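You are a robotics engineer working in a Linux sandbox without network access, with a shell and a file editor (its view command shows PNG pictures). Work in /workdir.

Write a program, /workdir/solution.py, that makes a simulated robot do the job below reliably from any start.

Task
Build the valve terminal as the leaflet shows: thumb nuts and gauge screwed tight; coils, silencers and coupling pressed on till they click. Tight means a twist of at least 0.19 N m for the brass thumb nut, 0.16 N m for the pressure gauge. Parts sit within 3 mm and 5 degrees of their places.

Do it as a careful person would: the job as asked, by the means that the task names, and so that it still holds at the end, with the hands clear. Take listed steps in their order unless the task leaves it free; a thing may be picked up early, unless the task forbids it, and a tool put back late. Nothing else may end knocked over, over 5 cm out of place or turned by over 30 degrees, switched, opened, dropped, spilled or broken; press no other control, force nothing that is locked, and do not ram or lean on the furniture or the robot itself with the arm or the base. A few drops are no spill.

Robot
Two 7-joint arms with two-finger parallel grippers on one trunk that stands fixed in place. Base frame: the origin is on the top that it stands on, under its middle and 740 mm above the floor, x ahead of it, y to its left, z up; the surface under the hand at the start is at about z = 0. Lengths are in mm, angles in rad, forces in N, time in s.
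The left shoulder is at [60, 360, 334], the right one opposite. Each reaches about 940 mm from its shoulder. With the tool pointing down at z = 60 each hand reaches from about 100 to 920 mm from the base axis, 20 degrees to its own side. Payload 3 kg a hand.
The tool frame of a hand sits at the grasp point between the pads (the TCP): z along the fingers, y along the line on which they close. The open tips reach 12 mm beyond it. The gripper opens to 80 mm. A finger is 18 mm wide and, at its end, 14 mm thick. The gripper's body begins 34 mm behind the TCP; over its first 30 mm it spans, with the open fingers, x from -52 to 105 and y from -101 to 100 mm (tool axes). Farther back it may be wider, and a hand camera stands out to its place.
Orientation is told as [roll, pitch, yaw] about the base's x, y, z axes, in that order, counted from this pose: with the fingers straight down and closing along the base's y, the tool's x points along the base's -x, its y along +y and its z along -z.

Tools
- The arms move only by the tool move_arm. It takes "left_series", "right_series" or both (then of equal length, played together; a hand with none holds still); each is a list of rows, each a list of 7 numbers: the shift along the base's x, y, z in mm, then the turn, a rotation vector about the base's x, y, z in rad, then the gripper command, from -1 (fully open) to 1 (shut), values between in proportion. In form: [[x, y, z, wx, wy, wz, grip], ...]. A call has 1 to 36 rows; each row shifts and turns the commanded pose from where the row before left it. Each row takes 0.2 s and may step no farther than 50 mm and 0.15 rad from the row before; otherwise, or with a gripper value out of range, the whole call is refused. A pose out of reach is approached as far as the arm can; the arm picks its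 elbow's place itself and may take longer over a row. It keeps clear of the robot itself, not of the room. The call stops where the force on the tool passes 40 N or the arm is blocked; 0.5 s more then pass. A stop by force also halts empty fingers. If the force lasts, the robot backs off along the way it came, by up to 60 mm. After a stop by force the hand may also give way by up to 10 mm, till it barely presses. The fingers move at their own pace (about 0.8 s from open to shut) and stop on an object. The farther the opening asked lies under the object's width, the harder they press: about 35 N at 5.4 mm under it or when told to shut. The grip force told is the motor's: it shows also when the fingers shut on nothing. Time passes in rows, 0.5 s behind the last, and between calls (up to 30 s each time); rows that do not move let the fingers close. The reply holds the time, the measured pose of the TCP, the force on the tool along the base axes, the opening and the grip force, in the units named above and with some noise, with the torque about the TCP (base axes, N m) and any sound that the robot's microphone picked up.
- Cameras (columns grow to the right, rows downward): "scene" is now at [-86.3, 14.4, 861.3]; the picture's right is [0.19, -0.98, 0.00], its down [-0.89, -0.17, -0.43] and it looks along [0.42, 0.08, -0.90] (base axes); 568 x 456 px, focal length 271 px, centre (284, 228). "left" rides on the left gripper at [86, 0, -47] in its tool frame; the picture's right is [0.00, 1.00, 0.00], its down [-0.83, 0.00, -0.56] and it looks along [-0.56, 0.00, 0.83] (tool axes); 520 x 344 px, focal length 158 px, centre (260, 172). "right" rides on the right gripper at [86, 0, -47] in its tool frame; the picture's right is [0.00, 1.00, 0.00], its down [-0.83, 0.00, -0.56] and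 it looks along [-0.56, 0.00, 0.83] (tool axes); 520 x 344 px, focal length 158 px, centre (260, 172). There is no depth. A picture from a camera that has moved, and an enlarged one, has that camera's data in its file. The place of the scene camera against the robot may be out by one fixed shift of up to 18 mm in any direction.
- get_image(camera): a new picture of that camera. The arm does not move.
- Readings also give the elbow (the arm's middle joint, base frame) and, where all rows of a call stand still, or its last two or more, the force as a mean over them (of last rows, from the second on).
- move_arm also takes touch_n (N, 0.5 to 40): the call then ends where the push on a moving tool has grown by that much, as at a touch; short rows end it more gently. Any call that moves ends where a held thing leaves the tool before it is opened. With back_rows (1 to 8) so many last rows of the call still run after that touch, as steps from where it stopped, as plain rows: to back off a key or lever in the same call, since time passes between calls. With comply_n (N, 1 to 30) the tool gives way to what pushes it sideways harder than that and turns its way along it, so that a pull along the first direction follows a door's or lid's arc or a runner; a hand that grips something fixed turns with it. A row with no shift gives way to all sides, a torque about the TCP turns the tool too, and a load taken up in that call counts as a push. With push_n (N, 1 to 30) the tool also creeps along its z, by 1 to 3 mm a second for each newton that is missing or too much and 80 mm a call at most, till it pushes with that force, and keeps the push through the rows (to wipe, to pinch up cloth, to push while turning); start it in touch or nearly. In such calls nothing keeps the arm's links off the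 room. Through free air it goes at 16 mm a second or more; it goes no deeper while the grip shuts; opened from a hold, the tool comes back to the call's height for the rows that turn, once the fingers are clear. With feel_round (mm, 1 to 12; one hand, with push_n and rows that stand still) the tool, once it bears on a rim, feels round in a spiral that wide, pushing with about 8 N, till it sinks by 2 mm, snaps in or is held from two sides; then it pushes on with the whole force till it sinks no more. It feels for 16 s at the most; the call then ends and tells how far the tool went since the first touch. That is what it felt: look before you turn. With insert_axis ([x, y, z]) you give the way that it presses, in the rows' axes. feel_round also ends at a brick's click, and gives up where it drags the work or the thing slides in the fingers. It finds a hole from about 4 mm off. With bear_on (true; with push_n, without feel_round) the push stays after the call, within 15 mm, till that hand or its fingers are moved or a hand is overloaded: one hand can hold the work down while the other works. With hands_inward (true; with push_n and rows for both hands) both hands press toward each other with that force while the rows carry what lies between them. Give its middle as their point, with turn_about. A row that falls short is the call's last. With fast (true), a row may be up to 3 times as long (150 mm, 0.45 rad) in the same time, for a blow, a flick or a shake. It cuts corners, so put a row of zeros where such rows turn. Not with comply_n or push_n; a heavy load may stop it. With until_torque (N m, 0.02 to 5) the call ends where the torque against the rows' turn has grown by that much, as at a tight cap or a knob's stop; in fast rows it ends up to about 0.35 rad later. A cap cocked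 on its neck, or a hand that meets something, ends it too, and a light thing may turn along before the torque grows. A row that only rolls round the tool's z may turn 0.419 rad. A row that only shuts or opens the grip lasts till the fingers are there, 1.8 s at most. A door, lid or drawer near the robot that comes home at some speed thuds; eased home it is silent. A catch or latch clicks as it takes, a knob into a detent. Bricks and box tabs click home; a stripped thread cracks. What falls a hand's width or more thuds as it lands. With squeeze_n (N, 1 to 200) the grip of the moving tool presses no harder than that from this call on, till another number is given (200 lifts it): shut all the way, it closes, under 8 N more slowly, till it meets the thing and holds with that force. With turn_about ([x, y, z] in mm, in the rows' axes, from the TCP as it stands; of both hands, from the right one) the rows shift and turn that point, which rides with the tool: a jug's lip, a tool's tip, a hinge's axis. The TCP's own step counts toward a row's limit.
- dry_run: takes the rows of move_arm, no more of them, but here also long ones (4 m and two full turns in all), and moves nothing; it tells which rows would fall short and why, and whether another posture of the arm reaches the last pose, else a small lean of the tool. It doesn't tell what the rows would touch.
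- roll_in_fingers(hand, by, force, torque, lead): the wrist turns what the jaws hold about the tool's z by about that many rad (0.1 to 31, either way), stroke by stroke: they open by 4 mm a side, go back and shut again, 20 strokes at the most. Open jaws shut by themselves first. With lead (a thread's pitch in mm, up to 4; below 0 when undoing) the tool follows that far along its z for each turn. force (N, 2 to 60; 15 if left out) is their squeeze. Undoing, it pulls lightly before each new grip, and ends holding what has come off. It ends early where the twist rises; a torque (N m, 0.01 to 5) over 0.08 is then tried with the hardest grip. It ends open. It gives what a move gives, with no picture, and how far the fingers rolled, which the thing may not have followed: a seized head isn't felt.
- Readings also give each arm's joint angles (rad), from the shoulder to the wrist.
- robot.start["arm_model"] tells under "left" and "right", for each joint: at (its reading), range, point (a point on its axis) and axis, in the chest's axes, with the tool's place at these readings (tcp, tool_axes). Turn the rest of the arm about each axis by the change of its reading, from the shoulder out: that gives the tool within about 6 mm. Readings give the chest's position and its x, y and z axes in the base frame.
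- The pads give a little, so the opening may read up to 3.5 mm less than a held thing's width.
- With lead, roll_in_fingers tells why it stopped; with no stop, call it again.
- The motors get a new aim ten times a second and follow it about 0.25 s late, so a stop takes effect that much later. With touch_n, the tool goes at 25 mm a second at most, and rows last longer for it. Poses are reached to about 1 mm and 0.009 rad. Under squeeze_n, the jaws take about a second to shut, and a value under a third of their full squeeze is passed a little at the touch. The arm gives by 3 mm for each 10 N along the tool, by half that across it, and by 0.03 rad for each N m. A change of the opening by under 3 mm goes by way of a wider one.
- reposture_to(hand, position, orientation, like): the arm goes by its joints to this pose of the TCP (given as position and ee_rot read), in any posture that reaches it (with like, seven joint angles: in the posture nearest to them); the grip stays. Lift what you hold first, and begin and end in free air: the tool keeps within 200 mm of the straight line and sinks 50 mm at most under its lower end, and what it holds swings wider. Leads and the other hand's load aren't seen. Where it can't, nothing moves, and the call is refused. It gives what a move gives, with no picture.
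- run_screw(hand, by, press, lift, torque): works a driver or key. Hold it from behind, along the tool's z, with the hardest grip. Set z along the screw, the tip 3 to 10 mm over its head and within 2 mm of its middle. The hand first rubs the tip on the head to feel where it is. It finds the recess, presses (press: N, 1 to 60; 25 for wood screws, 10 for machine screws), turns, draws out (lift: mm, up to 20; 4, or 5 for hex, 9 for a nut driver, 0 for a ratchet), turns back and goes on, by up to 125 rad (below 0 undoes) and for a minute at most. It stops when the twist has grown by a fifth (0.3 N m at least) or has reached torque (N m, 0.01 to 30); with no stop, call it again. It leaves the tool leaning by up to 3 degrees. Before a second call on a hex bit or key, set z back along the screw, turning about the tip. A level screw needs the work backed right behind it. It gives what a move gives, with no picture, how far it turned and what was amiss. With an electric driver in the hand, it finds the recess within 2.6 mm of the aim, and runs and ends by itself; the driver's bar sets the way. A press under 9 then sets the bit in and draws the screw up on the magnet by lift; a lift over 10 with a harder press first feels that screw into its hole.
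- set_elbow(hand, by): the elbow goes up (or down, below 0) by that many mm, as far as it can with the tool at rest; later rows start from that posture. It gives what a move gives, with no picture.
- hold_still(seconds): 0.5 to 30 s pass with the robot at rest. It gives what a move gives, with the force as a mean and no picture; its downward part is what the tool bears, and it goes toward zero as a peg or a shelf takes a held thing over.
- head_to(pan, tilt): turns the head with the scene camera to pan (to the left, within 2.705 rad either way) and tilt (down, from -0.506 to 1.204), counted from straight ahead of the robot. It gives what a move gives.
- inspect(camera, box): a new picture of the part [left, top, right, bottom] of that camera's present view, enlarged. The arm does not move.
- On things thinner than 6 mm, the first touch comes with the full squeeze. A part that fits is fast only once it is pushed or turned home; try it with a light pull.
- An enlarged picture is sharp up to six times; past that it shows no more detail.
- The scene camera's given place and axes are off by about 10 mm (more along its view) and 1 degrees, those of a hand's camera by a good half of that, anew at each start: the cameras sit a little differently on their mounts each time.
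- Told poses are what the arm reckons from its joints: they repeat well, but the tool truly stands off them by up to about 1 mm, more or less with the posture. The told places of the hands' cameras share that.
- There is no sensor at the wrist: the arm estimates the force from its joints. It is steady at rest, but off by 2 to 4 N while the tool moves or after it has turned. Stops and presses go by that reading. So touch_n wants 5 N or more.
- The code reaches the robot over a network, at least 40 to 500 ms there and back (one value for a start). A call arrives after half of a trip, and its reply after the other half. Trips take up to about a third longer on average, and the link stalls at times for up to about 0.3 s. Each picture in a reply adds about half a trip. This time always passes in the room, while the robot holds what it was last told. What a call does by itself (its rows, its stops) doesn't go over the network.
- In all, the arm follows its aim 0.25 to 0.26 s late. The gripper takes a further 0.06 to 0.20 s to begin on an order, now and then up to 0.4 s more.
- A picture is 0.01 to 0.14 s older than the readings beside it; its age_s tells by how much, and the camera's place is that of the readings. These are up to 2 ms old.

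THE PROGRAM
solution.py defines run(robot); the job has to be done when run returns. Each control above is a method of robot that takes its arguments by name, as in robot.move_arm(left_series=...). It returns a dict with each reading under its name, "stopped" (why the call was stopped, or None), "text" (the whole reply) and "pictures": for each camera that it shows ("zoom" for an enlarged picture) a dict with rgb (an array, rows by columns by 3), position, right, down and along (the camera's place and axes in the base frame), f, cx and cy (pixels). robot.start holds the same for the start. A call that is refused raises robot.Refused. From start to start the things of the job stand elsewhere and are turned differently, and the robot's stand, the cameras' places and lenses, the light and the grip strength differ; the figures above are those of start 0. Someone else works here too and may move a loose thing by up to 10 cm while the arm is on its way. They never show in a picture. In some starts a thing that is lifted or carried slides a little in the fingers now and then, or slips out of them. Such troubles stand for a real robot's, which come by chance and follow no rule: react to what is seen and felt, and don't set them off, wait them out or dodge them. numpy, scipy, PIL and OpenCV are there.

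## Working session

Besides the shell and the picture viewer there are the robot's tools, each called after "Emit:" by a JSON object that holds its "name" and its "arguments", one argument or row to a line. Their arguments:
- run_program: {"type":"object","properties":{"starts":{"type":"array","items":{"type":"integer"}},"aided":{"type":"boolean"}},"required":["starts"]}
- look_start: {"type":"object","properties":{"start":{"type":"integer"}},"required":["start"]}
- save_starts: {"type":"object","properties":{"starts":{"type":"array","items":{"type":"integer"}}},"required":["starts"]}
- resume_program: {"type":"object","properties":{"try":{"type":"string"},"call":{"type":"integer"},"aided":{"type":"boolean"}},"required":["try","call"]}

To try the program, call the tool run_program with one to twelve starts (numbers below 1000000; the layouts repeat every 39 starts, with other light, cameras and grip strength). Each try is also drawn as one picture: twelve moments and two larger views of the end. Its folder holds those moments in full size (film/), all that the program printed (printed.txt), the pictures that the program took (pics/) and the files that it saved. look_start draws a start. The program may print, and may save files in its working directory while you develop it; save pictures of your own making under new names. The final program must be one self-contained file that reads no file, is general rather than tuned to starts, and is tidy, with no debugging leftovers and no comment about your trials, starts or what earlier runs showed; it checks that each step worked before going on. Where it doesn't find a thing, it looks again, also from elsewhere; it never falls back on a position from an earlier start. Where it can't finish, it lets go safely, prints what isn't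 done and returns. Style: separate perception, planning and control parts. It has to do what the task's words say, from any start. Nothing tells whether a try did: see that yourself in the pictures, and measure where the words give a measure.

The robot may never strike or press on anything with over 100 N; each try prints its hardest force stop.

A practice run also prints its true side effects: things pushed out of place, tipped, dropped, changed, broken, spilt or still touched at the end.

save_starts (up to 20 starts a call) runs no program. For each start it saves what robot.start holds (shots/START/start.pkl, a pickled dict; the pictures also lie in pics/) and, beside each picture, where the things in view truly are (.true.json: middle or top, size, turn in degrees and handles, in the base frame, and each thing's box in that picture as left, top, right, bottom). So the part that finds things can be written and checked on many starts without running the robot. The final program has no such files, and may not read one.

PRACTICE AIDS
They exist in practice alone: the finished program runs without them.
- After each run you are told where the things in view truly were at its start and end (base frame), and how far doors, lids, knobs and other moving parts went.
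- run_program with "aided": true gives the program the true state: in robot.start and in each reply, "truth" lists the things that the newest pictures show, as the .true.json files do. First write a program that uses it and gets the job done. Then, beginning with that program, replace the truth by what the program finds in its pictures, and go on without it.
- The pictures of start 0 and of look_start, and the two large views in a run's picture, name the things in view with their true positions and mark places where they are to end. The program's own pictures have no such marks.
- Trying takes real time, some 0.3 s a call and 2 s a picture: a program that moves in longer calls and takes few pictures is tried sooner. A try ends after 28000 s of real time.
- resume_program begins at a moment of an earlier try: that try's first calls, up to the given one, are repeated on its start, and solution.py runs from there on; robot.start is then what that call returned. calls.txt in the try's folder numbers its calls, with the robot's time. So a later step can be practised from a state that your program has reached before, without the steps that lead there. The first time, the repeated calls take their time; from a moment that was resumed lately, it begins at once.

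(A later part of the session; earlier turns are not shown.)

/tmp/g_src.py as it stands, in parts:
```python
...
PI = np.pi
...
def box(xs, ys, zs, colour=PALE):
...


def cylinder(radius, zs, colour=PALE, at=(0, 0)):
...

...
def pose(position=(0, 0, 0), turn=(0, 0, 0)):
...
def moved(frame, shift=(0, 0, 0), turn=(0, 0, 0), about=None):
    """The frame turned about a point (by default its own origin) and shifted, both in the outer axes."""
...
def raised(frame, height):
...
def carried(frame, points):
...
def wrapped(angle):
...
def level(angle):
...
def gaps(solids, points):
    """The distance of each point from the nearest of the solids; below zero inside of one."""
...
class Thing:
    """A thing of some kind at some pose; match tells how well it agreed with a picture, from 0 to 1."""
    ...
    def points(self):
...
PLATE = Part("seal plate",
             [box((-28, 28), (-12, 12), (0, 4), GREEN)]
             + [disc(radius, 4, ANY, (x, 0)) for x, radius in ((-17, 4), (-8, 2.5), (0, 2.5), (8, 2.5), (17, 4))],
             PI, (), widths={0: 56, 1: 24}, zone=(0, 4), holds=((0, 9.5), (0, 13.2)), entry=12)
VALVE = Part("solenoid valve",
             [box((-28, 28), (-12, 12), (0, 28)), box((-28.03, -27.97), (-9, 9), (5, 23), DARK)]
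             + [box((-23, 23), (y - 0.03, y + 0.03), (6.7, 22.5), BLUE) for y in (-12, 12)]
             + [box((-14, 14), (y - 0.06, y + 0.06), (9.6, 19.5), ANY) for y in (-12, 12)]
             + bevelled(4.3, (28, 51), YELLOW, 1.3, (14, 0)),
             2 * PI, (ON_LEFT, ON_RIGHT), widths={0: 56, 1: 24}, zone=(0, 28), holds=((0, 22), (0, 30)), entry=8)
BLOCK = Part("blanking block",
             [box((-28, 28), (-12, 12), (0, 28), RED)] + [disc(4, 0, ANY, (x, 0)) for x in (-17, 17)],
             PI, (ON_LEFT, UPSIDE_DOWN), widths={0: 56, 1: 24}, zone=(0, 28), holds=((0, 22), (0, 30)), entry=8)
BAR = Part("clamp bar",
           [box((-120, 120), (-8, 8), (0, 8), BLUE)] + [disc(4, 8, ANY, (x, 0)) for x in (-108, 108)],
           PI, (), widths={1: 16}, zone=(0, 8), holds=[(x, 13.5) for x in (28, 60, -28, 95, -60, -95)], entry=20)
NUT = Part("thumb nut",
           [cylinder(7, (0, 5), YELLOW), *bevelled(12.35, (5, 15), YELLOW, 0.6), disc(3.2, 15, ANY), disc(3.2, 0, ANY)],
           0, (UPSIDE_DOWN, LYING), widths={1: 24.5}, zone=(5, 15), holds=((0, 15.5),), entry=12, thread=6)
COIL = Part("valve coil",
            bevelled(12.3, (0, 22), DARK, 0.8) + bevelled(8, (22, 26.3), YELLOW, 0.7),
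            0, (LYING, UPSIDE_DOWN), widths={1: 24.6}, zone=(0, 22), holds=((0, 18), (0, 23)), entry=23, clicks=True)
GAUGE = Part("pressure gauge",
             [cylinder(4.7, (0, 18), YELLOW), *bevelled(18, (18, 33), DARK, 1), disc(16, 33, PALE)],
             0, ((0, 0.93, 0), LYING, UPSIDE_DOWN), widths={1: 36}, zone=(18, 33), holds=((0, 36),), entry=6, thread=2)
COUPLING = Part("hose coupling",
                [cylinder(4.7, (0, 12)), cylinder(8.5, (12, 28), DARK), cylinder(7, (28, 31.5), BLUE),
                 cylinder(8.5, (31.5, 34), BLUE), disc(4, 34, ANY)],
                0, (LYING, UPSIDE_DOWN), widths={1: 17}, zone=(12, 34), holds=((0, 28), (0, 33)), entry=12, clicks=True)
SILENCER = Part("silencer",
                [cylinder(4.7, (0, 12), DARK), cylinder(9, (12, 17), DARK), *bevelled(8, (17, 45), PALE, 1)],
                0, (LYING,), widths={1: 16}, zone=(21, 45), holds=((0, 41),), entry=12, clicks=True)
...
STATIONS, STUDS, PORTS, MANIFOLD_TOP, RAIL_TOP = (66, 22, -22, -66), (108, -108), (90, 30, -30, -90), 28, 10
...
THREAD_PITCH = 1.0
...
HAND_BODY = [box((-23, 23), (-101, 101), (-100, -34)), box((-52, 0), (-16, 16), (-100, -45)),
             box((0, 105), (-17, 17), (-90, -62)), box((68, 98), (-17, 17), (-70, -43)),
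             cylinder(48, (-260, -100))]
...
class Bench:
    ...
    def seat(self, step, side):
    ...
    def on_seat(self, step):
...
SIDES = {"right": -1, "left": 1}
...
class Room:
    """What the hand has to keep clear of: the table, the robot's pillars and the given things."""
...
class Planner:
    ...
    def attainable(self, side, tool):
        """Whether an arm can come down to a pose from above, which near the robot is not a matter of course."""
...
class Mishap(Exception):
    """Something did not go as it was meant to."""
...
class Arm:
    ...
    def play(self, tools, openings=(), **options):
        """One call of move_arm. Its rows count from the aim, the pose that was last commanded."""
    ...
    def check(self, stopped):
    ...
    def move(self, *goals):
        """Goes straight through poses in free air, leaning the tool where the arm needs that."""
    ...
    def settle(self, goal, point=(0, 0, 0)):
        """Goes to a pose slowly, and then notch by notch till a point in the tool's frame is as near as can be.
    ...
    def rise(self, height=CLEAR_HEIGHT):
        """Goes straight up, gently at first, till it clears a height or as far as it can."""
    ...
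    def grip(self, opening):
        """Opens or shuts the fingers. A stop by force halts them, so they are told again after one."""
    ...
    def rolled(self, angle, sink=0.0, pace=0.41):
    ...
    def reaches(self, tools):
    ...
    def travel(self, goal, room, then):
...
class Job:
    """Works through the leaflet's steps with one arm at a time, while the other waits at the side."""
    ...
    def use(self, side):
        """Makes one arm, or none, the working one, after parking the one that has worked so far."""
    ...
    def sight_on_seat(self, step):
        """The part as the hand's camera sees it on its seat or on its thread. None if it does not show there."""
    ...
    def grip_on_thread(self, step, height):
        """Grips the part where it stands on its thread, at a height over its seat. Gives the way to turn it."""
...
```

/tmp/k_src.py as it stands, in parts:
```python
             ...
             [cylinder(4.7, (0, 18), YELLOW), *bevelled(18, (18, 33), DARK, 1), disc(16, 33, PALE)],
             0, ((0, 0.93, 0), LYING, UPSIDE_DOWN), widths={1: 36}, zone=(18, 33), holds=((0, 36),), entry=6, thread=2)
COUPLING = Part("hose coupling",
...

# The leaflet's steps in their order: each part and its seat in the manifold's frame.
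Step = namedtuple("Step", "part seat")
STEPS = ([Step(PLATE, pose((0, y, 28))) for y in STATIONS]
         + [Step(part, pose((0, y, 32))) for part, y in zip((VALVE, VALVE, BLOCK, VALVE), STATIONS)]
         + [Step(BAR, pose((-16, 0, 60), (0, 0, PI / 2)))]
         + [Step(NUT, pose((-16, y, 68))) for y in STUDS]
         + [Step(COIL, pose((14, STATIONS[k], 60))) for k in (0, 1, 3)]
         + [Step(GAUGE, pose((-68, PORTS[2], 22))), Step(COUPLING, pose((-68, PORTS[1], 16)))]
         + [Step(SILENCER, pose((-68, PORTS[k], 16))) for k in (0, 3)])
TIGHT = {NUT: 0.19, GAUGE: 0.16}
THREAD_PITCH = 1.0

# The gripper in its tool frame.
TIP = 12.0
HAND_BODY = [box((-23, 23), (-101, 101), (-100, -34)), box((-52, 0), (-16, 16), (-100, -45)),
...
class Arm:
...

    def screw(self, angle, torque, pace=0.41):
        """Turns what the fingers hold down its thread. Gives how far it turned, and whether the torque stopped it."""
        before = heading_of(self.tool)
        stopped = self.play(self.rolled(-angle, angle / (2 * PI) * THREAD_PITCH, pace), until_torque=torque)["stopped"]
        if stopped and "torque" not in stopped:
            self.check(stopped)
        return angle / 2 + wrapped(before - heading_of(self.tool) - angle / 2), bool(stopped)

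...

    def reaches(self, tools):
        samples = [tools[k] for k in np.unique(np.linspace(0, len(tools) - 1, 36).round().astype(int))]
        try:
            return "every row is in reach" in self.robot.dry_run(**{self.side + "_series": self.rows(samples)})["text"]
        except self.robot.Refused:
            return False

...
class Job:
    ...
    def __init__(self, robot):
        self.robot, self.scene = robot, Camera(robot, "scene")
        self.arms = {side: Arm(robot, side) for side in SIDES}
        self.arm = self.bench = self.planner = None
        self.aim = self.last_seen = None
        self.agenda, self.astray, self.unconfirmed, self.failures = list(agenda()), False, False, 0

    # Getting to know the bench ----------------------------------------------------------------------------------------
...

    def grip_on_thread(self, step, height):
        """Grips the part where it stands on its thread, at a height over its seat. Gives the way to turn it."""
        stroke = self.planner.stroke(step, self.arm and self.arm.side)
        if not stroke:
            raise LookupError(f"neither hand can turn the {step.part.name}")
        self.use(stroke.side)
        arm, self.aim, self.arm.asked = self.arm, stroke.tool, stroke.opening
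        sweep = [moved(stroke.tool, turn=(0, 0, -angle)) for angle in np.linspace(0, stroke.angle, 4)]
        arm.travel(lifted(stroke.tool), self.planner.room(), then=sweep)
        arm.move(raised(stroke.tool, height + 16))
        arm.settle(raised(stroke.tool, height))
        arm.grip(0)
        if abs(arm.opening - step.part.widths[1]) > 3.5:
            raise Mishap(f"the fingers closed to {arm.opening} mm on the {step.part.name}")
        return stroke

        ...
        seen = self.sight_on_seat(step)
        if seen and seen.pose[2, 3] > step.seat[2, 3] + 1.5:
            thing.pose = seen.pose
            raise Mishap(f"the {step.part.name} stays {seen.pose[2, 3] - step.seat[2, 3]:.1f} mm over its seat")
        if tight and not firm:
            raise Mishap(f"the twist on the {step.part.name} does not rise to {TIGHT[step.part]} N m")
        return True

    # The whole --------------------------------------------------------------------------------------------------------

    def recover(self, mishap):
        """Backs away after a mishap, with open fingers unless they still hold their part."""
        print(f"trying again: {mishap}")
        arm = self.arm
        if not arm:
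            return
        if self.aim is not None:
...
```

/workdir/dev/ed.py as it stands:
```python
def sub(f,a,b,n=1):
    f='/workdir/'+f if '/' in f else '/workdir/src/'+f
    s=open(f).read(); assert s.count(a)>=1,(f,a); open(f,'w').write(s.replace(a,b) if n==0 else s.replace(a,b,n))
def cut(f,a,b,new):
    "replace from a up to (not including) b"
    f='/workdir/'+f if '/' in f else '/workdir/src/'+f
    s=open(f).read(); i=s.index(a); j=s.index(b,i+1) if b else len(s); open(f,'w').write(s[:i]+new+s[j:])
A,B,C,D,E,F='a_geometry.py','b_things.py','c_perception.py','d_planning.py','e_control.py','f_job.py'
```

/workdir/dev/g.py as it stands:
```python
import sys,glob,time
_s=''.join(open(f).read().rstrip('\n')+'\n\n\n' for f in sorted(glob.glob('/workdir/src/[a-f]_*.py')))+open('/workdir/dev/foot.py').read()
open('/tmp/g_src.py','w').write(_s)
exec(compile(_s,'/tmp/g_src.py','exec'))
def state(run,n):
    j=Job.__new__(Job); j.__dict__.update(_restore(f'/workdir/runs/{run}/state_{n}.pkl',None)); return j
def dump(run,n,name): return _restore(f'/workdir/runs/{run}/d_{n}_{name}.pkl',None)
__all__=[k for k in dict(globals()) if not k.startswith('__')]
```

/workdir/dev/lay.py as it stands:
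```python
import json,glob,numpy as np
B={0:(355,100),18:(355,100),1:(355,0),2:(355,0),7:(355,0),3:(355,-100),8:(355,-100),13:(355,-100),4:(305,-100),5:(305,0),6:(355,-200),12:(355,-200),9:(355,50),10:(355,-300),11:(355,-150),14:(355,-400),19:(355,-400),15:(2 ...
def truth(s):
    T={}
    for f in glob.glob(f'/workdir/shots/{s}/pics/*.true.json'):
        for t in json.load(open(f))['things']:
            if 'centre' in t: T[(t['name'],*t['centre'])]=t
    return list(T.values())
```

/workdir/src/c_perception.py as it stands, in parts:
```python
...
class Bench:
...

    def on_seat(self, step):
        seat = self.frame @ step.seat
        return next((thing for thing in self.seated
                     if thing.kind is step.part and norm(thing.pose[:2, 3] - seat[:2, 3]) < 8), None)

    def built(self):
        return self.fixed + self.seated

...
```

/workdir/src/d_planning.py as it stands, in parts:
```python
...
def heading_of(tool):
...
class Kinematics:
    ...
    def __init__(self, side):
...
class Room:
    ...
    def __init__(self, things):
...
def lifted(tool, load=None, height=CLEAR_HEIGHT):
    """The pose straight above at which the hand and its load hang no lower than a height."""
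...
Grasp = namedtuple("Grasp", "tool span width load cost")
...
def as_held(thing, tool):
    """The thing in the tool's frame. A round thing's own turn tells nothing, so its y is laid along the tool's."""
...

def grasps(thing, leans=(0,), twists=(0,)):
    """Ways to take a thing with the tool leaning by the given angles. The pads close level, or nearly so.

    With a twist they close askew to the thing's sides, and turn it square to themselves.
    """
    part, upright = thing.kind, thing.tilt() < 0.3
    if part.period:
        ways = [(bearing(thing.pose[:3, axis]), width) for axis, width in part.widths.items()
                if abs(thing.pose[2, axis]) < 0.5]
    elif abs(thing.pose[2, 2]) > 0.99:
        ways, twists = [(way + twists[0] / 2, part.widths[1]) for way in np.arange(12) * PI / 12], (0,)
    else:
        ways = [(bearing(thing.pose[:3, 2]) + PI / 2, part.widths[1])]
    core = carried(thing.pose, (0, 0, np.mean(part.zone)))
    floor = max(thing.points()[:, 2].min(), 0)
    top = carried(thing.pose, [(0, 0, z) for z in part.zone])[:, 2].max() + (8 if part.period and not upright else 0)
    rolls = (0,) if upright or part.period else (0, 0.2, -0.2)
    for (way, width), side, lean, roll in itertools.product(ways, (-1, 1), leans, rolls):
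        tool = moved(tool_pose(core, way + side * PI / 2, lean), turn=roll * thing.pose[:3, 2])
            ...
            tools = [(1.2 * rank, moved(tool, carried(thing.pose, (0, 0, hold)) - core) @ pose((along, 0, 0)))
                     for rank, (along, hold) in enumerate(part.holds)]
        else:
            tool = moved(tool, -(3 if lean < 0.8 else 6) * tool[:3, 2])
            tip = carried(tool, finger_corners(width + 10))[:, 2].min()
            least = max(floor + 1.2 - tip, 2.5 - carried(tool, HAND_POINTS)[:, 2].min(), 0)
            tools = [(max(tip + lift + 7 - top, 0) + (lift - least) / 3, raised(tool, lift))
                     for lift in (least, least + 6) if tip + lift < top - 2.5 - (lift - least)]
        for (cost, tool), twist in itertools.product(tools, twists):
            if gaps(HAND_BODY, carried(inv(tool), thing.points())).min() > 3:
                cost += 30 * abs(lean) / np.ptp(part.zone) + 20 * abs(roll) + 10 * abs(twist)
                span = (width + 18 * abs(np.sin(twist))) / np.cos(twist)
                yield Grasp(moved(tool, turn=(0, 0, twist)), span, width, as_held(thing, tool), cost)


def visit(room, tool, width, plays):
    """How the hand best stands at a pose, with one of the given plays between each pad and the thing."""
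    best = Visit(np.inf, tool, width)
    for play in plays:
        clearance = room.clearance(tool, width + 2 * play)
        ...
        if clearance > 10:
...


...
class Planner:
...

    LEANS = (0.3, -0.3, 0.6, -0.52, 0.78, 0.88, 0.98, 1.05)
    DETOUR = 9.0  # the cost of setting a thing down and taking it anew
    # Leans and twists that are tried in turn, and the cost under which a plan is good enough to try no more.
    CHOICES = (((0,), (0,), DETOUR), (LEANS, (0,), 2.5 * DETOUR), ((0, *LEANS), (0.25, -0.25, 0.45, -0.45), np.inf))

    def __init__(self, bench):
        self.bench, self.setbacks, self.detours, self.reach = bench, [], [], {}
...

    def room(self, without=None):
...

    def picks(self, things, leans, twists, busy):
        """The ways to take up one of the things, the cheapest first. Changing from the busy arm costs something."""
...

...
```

```bash
cd /workdir; grep -h "^fit_seated: gauge" runs/028*/out.txt | sed 's/.*-> gauge(//; s/ y.*TRUE-est//' | cut -c1-50 | paste - - | head -8; cd dev; python - <<'E'
from ed import *
cut(F,"    def grip_on_thread(","    # The whole ---",'''    def height_on_thread(self, step):
        """How far a part is over its seat, by the count of its turns."""
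        return step.part.thread * max(1 - self.turns[step.number] / TURNS[step.part], 0)

    def go_to_thread(self, step):
        """Brings open fingers to both sides of the part where it stands on its thread. Gives the way to turn it."""
        stroke, height = self.planner.stroke(step, self.arm and self.arm.side), self.height_on_thread(step)
        if not stroke:
            raise LookupError(f"neither hand can turn the {step.part.name}")
        self.use(stroke.side)
        arm, self.aim, self.arm.asked = self.arm, stroke.tool, stroke.opening
        sweep = [moved(stroke.tool, turn=(0, 0, -angle)) for angle in np.linspace(0, stroke.angle, 4)]
        arm.travel(lifted(stroke.tool), self.planner.room(), then=sweep)
        arm.move(raised(stroke.tool, height + 16))
        arm.settle(raised(stroke.tool, height))
        return stroke

    def regrip(self, step, stroke):
        self.arm.regrip(raised(stroke.tool, self.height_on_thread(step)), stroke.opening)
        if abs(self.arm.opening - step.part.widths[1]) > 3.5:
            raise Mishap(f"the fingers closed to {self.arm.opening} mm on the {step.part.name}")

    def turn(self, step, angle):
        before = self.height_on_thread(step)
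        self.turns[step.number] += angle / (2 * PI)
        self.arm.screw(angle, before - self.height_on_thread(step))

    def tighten(self, step, stroke):
        """Turns the part on till fresh grips keep meeting more than the twist asked. Tells whether they did.

        The pads slip before the thread is harmed. Shutting on the part may ease it, so a turn always comes last.
        """
        firm = 0
        for _ in range(12):
            self.regrip(step, stroke)
            firm = firm + 1 if self.arm.meets(TIGHT[step.part] + 0.05) else max(firm - 1, 0)
            self.turn(step, min(stroke.angle, 1.2))
            if firm == 3:
                return True
        return False

    def screw(self, step, tight):
        """Screws a part down till it nearly bears on its seat, or till it is tight if asked."""
        part, thing, stroke = step.part, self.bench.on_seat(step), self.go_to_thread(step)
        while (left := TURNS[part] + (0.2 if tight else -0.3) - self.turns[step.number]) > 0.01:
            self.regrip(step, stroke)
            self.turn(step, min(stroke.angle, 2 * PI * left))
        firm = tight and self.tighten(step, stroke)
        self.arm.grip(stroke.opening)
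        self.arm.rise()
        seen = self.sight_on_seat(step)
        height = seen.pose[2, 3] - step.seat[2, 3] if seen else self.height_on_thread(step)
        thing.pose = raised(thing.pose, step.seat[2, 3] + max(height, 0) - thing.pose[2, 3])
        if height > 1.5:
            self.turns[step.number] = TURNS[part] * (1 - height / part.thread)
            raise Mishap(f"the {part.name} stays {height:.1f} mm over its seat")
        if tight and not firm:
            raise Mishap(f"the twist on the {part.name} does not rise to {TIGHT[part]} N m")
        return True

''')
sub(F,"        self.aim = self.last_seen = None\n","        self.aim = self.last_seen = None\n        self.turns = np.zeros(len(STEPS))\n")
cut(E,"    def screw(self","    def reaches(",'''    def screw(self, angle, sink):
        """Turns what the fingers hold down its thread."""
        self.check(self.play(self.rolled(-angle, sink))["stopped"])

    def meets(self, torque):
        """Whether a slow turn meets a torque at once. Over a longer turn the arm's reading wanders too much to tell."""
        before = heading_of(self.tool)
        stopped = self.play(self.rolled(-0.19, pace=0.1), until_torque=torque)["stopped"]
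        if stopped and "torque" not in stopped:
            self.check(stopped)
        return bool(stopped) and wrapped(before - heading_of(self.tool)) < 0.14

    def regrip(self, goal, opening):
        """Opens the fingers, turns the tool back to a pose against the way of screwing, and shuts them."""
        self.asked = 0.0
        tools = [self.aim, *self.rolled(wrapped(heading_of(goal) - heading_of(self.aim) - 2) + 2), goal]
        self.check(self.play([*tools, goal], [opening] * len(tools))["stopped"])

''')
cut(B,"# The leaflet's steps in their order","# The gripper in its",'''# The leaflet's steps in their order: each part and its seat in the manifold's frame.
Step = namedtuple("Step", "number part seat")
STEPS = [Step(number, *step) for number, step in enumerate(
    [(PLATE, pose((0, y, 28))) for y in STATIONS]
    + [(part, pose((0, y, 32))) for part, y in zip((VALVE, VALVE, BLOCK, VALVE), STATIONS)]
    + [(BAR, pose((-16, 0, 60), (0, 0, PI / 2)))]
    + [(NUT, pose((-16, y, 68))) for y in STUDS]
    + [(COIL, pose((14, STATIONS[k], 60))) for k in (0, 1, 3)]
    + [(GAUGE, pose((-68, PORTS[2], 22))), (COUPLING, pose((-68, PORTS[1], 16)))]
    + [(SILENCER, pose((-68, PORTS[k], 16))) for k in (0, 3)])]
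TIGHT = {NUT: 0.19, GAUGE: 0.16}
TURNS = {NUT: 6, GAUGE: 3}  # from the beginning of the thread to the seat

''')
# grasps: twists only across narrow sides, and shifts
sub(D,'''def grasps(thing, leans=(0,), twists=(0,)):
    """Ways to take a thing with the tool leaning by the given angles. The pads close level, or nearly so.

    With a twist they close askew to the thing's sides, and turn it square to themselves.
    """''','''def grasps(thing, leans=(0,), dodges=((0, 0),)):
    """Ways to take a thing with the tool leaning by the given angles. The pads close level, or nearly so.

    A dodge is a twist, with which the pads close askew to long sides and turn them square, and a shift off the middle.
    """''')
sub(D,'''        ways, twists = [(way + twists[0] / 2, part.widths[1]) for way in np.arange(12) * PI / 12], (0,)''','''        ways = [(way, part.widths[1]) for way in np.arange(12) * PI / 12]''')
cut(D,"        for (cost, tool), twist in itertools.product(tools, twists):","def visit(",'''        long_sides = part.period and width < 30
        for (cost, tool), (twist, shift) in itertools.product(tools, dodges):
            tool = moved(tool, shift * (3 if long_sides else np.cos(lean)) * level(heading_of(tool)))
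            if (long_sides or not twist) and gaps(HAND_BODY, carried(inv(tool), thing.points())).min() > 3:
                cost += 30 * abs(lean) / np.ptp(part.zone) + 20 * abs(roll) + 12 * abs(twist) + abs(shift)
                span = (width + 18 * abs(np.sin(twist))) / np.cos(twist)
                yield Grasp(moved(tool, turn=(0, 0, twist)), span, width, as_held(thing, tool), cost)


''')
cut(D,"    # Leans and twists that are tried","    def __init__(self, bench)",'''    # Leans and dodges that are tried in turn, and the cost under which a plan is good enough to try no more.
    CHOICES = (((0,), [(0, 0)], DETOUR), (LEANS, [(0, 0)], 2.5 * DETOUR), ((0, *LEANS), DODGES, np.inf))

''')
sub(D,"    DETOUR = 9.0 ","    DODGES = ((0.25, 0), (-0.25, 0), (0.45, 0), (-0.45, 0), (0, 6), (0, -6))\n    DETOUR = 9.0 ")
sub(D,"leans, twists","leans, dodges",0)
E
cd ..; grep -n "THREAD_PITCH\|twists\|enumerate(STEPS)" src/*.py dev/k.py; sed -n '/^def as_held/,/^def grasps/p' src/d_planning.py; cat dev/k.py | head -80
```

```text
287.7,69.7,23.4 [-0.5 -0.   1.5] y174.0 t0 	287.7,70.0,21.4 [-0.5 -0.  -0.5] y109.0 t0 
287.0,-27.9,23.4 [ 0.4 -2.3  1.5] y125.0 t0 	287.1,-28.1,21.6 [ 0.4 -2.3  0.5] y176.0 t0 
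287.5,-130.8,23.7 [-0.1  0.8  1.5] y158.0 t0 	287.1,-131.0,20.4 [-0.1  0.8 -0.5] y167.0 t0 
286.7,-31.1,23.1 [0.4 0.9 1.5] y-43.0 t0 	286.9,-30.6,20.7 [ 0.4  0.9 -0.5] y-37.0 t0 
287.8,20.1,23.5 [-0.8 -0.1  1.5] y37.0 t0 	288.0,20.4,20.8 [-0.8 -0.1 -0.5] y42.0 t0 
286.5,-430.2,23.1 [0.6 0.3 1.5] y66.0 t0 	286.9,-430.0,20.8 [ 0.6  0.3 -0.5] y71.0 t0 
285.9,-328.9,23.8 [ 0.7 -0.3  1.5] y147.0 t0 	287.3,-330.7,20.6 [-0.   1.  -0.5] y149.0 t0 
186.8,-181.2,23.3 [0.2 1.  1.5] y22.0 t0 	187.6,-180.6,21.0 [-0.   0.6 -0.5] y23.0 t0 
src/d_planning.py:86:    """It grows as joints near their stops, as the arm twists, as the elbow drops, and as the arm stretches."""
src/d_planning.py:558:        last = max(k for k, step in enumerate(STEPS) if step.part is thing.kind)
def as_held(thing, tool):
    """The thing in the tool's frame. A round thing's own turn tells nothing, so its y is laid along the tool's."""
    frame = inv(tool) @ thing.pose
    if thing.kind.period == 0:
        frame = frame @ spin(bearing(frame[1, :2]) - PI / 2)
    return Thing(thing.kind, frame, thing.match)


def squared(load):
    """The load as the closing pads leave it: midway between them, and square to them."""
    across = max((sign * load.pose[:3, axis] for axis in (0, 1) for sign in (-1, 1)), key=lambda way: way[1])
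    frame = moved(load.pose, turn=np.cross(across, (0, 1, 0)), about=(0, 0, 0))
    return Thing(load.kind, moved(frame, (0, -frame[1, 3], 0)), load.match)


def skew(load):
    """The angle by which the tool leans against the axis of its load."""
    return angle_between(load.pose[:3, 2], (0, 0, -1))


def grasps(thing, leans=(0,), dodges=((0, 0),)):
"""kinematic dry test: python k.py layouts..."""
import sys,glob,time,pickle,collections
_s=''.join(open(f).read().rstrip('\n')+'\n\n\n' for f in sorted(glob.glob('/workdir/src/[a-f]_*.py')))
open('/tmp/k_src.py','w').write(_s); exec(compile(_s,'/tmp/k_src.py','exec'))
import lay
def _t(T): return f'[{T[0,3]:.0f},{T[1,3]:.0f},{T[2,3]:.0f} h{np.degrees(wrapped(heading_of(T))):.0f} l{-np.degrees(np.arctan2(T[2,0],-T[2,2])):.0f}]'
class Fake:
    class Refused(Exception): pass
    def __init__(s,n):
        s.start=pickle.load(open(f'/workdir/shots/{n}/start.pkl','rb')); s.K={h:Kinematics(h) for h in SIDES}
        s.q={h:np.array(s.start[h+'_joint angles']) for h in SIDES}; s.o={h:80. for h in SIDES}; s.t=0; s.c=collections.Counter()
        s.T={h:pose(s.start[h+'_position'],Rotation.from_euler('xyz',s.start[h+'_ee_rot']).as_rotvec())@tool_pose((0,0,0),0) for h in SIDES}; s.w=0
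    def reply(s,text=''):
        r={'stopped':None,'text':text}
        for h in SIDES:
            T=s.T[h]; r.update({h+'_position':T[:3,3].tolist(),h+'_ee_rot':Rotation.from_matrix((T@tool_pose((0,0,0),0))[:3,:3]).as_euler('xyz'),h+'_joint angles':s.q[h],h+'_opening':s.o[h]})
        return r
    def go(s,h,rows):
        q,T=s.q[h],s.T[h]
        for r in rows:
            for G in between(T,moved(T,r[:3],r[3:6])):
                n=s.K[h].solve(q,G)
                if n is None: return q,T,False
                q,T=n,G
        return q,T,True
    def move_arm(s,**k):
        h='left' if 'left_series' in k else 'right'; rows=k[h+'_series']
        assert len(rows)<=36 and max(norm(r[:3]) for r in rows)<=50
        s.q[h],s.T[h],ok=s.go(h,rows); s.o[h]=(1-rows[-1][6])*40 or s.w; s.t+=.2*len(rows)+.7
        return s.reply()
    def dry_run(s,**k):
        h='left' if 'left_series' in k else 'right'
        return s.reply('every row is in reach' if s.go(h,k[h+'_series'])[2] else 'no')
    def reposture_to(s,hand,position,orientation,like):
        G=pose(position,Rotation.from_euler('xyz',orientation).as_rotvec())@tool_pose((0,0,0),0)
        q=np.array(like); a,b=s.T[hand][:3,3],G[:3,3]; sw=np.array([s.K[hand].chain(x)[0][:3,3] for x in np.linspace(s.q[hand],q,12)])
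        d=unit(b-a); off=sw-a; off=off-np.clip(off@d,0,norm(b-a))[:,None]*d
        if norm(off,axis=1).max()>200 or sw[:,2].min()<min(a[2],b[2])-50: s.c['refused']+=1; raise s.Refused()
        s.q[hand],s.T[hand]=q,G; s.t+=2.5; s.c['rep']+=1
        return s.reply()
def test(n,V=False):
    run=None
    if '_' in n: run=n; n=int(n.split('start')[1])%39
    n=int(n)
    R=Fake(n); j=Job(R); M=pose((*lay.B[n],0)); t0=time.process_time()
    for arm in j.arms.values():
        arm.rise(308); arm.move(drawn_in(arm.links,arm.aim,420)); arm.park(Room([Thing(UNSEEN, pose())]))
    room=Room([Thing(SURROUNDINGS,M),usual_leaflet(M)]); cal={}
    for arm in sorted(j.arms.values(),key=lambda a:a.links.polar(M)[0]):
        cal[arm.side]=sum(arm.gets_to(t,room) for t in calibration_poses(arm.links,M)); arm.park(room)
    j.bench=b=Bench({h:M for h in cal if cal[h]>=3}); j.planner=Planner(b); b.fix(usual_leaflet(M)); b.seen[:]=True
    for t in lay.truth(n):
        k=next((p for p in PARTS if p.name.split()[-1]==t['name'].split()[-1]),None)
        if k and not any(norm(o.middle[:2]-t['centre'][:2])<8 for o in b.loose):
            P=pose((*t['centre'][:2],10*(k is PLATE)),(0,0,np.radians(t['yaw']+90)))
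            if t['tilt']>30: P=P@k.rests[1]
            b.loose.append(Thing(k,P))
    import os
    if os.path.exists(f'/tmp/bench_{n}.pkl'):
        class U(pickle.Unpickler):
            def persistent_load(s,n): return globals()[n]
        o=U(open(f'/tmp/bench_{n}.pkl','rb')).load(); b.loose,b.keep_out,b.fixed[1]=[t for t in o.loose if t.match>.62],o.keep_out,o.fixed[1]
    if run:
        class U(pickle.Unpickler):
            def persistent_load(s,n): return globals().get(n)
        L=sorted(glob.glob(f'/workdir/runs/{run}/state_*.pkl'),key=lambda f:int(f.split('_')[-1][:-4]))
        o=U(open(L[0],'rb')).load()['bench']; tr=b.loose; b.loose,b.keep_out,b.fixed[1]=[t for t in o.loose if t.match>.62],o.keep_out,o.fixed[1]
        b.loose+=[t for t in tr if t.kind in PARTS and all(norm(t.middle-u.middle)>30 for u in b.loose)]
    Arm.look=lambda *a,**k:[]
    def stock(s,v,p,close=False):
        f=[t for t in s.loose if norm(t.middle[:2]-p.mean(0)[:2])<100]
        for t in f: t.match=1
        return f
    Bench.take_stock=stock
    G=globals(); G['fit_pose']=lambda v,t,*a,**k:Thing(t.kind,t.pose); G['fit_load']=lambda v,t,l:l; G['fit_seated']=lambda v,t,o:t
    def take(s,g): R.w=g.width; s.grip(0); s.grasp=g
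    Arm.take=take
    Job.insert=lambda s,step:s.arm.follow([raised(s.arm.aim,step.part.thread-step.part.entry-5)])
    Job.run_down=lambda s,step,st,gap:(s.arm.screw(st.angle,1),s.arm.regrip(st.tool,st.opening)); Job.tighten=lambda *a:True
    Job.search=lambda s:iter([0])
```

```bash
cd /workdir/dev; python - <<'E'
from ed import *
sub(B,"TURNS = {NUT: 6, GAUGE: 3}  # from the beginning of the thread to the seat\n","THREAD_PITCH = 1.0\n")
sub(B,"entry=6, thread=2)","entry=7, thread=3)")
sub(B,"PORTS[2], 22)","PORTS[2], 21)")
cut(F,"    def height_on_thread(","    def go_to_thread","")
sub(F,"stroke, height = self.planner.stroke(step, self.arm and self.arm.side), self.height_on_thread(step)","stroke, height = self.planner.stroke(step, self.arm and self.arm.side), max(self.thread_left[step.number], 0)")
sub(F,"raised(stroke.tool, self.height_on_thread(step))","raised(stroke.tool, max(self.thread_left[step.number], 0))")
cut(F,"        before = self.height_on_thread(step)","    def tighten",'''        advance = angle / (2 * PI) * THREAD_PITCH
        self.arm.screw(angle, np.clip(self.thread_left[step.number], 0, advance))
        self.thread_left[step.number] -= advance

''')
sub(F,"while (left := TURNS[part] + (0.2 if tight else -0.3) - self.turns[step.number]) > 0.01:","while (turns := self.thread_left[step.number] / THREAD_PITCH + (0.2 if tight else -0.3)) > 0.01:")
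sub(F,"2 * PI * left))","2 * PI * turns))")
sub(F,"""        height = seen.pose[2, 3] - step.seat[2, 3] if seen else self.height_on_thread(step)
        thing.pose = raised(thing.pose, step.seat[2, 3] + max(height, 0) - thing.pose[2, 3])
""","""        height = max(seen.pose[2, 3] - step.seat[2, 3], 0) if seen else 0
        self.bench.seated[step.number] = Thing(part, raised(self.bench.seat(step, stroke.side), height))
""")
sub(F,"part, thing, stroke = step.part, self.bench.on_seat(step), self.go_to_thread(step)","part, stroke = step.part, self.go_to_thread(step)")
sub(F,"self.turns[step.number] = TURNS[part] * (1 - height / part.thread)","self.thread_left[step.number] = height")
sub(F,"self.turns = np.zeros(len(STEPS))","self.thread_left = [step.part.thread for step in STEPS]  # by the count of turns")
sub(D,"last = max(k for k, step in enumerate(STEPS) if step.part is thing.kind)","last = max(step.number for step in STEPS if step.part is thing.kind)")
cut(C,"    def on_seat(self","    def built",'''    def on_seat(self, step):
        return self.seated[step.number] if step.number < len(self.seated) else None

''')
sub('dev/k.py',"Job.run_down=lambda s,step,st,gap:(s.arm.screw(st.angle,1),s.arm.regrip(st.tool,st.opening)); Job.tighten=lambda *a:True","Arm.meets=lambda *a:True")
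E
cat > t68.py <<'E'
"coverage near the robot: parts at a given distance from the real bases"
from g import *
J=state('028_start82',366); P=J.planner
rng=np.random.default_rng(0); room=Room([]); t0=time.time()
base=[cylinder(80,(0,160)),box((-154,0),(-70,70),(0,100))]
def ok(t):
    for lev,(leans,dodges,_) in enumerate(P.CHOICES):
        for g in sorted(grasps(t,leans,dodges),key=lambda g:g.cost):
            if visit(room,g.tool,g.span,(2.5,)).cost<np.inf and any(P.attainable(s,g.tool) for s in SIDES): return '012'[lev]
    return 'X'
print(ok(Thing(NUT,pose((42,-242,0)))),ok(Thing(BLOCK,pose((143,314,0),(0,0,np.radians(67.6)))@BLOCK.rests[1])))
for gap in (35,22):
  for kind in (NUT,COIL,GAUGE,SILENCER,BLOCK,VALVE,PLATE):
    row=''
    for az in np.radians(np.arange(-100,140,15)):
        yaw=rng.uniform(0,6.28)
        for r in range(90,300,2):
            t=Thing(kind,pose(r*level(az),(0,0,yaw)))
            if gaps(base,t.points()).min()>gap: break
        row+=ok(Thing(kind,moved(t.pose,(60,-360,0))))
    print(gap,row,kind.name,flush=True)
print(time.time()-t0)
E
export OMP_NUM_THREADS=1 OPENBLAS_NUM_THREADS=1; sed -i 's/^def state(run,n):/def state(run,n):\n    global Step\n    keep=Step\n    if int(run[:3])<32: Step=namedtuple("Step","part seat")\n    try: return _state(run,n)\n    finally: Step=keep\ndef _state(run,n):/' g.py; python t68.py
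```

```text
X X
35 1111111111111121 thumb nut
35 1111111111111121 valve coil
35 1111111111111111 pressure gauge
35 11111111111111XX silencer
35 111111111111111X blanking block
35 111111111111111X solenoid valve
35 1X11111111111121 seal plate
22 1111111111111XXX thumb nut
22 1111111111111XXX valve coil
22 11111111111112X2 pressure gauge
22 2222222222222XXX silencer
22 112112222111XX2X blanking block
22 2221221111112X2X solenoid valve
22 X221XX22X2X1X2XX seal plate
86.64910578727722
```

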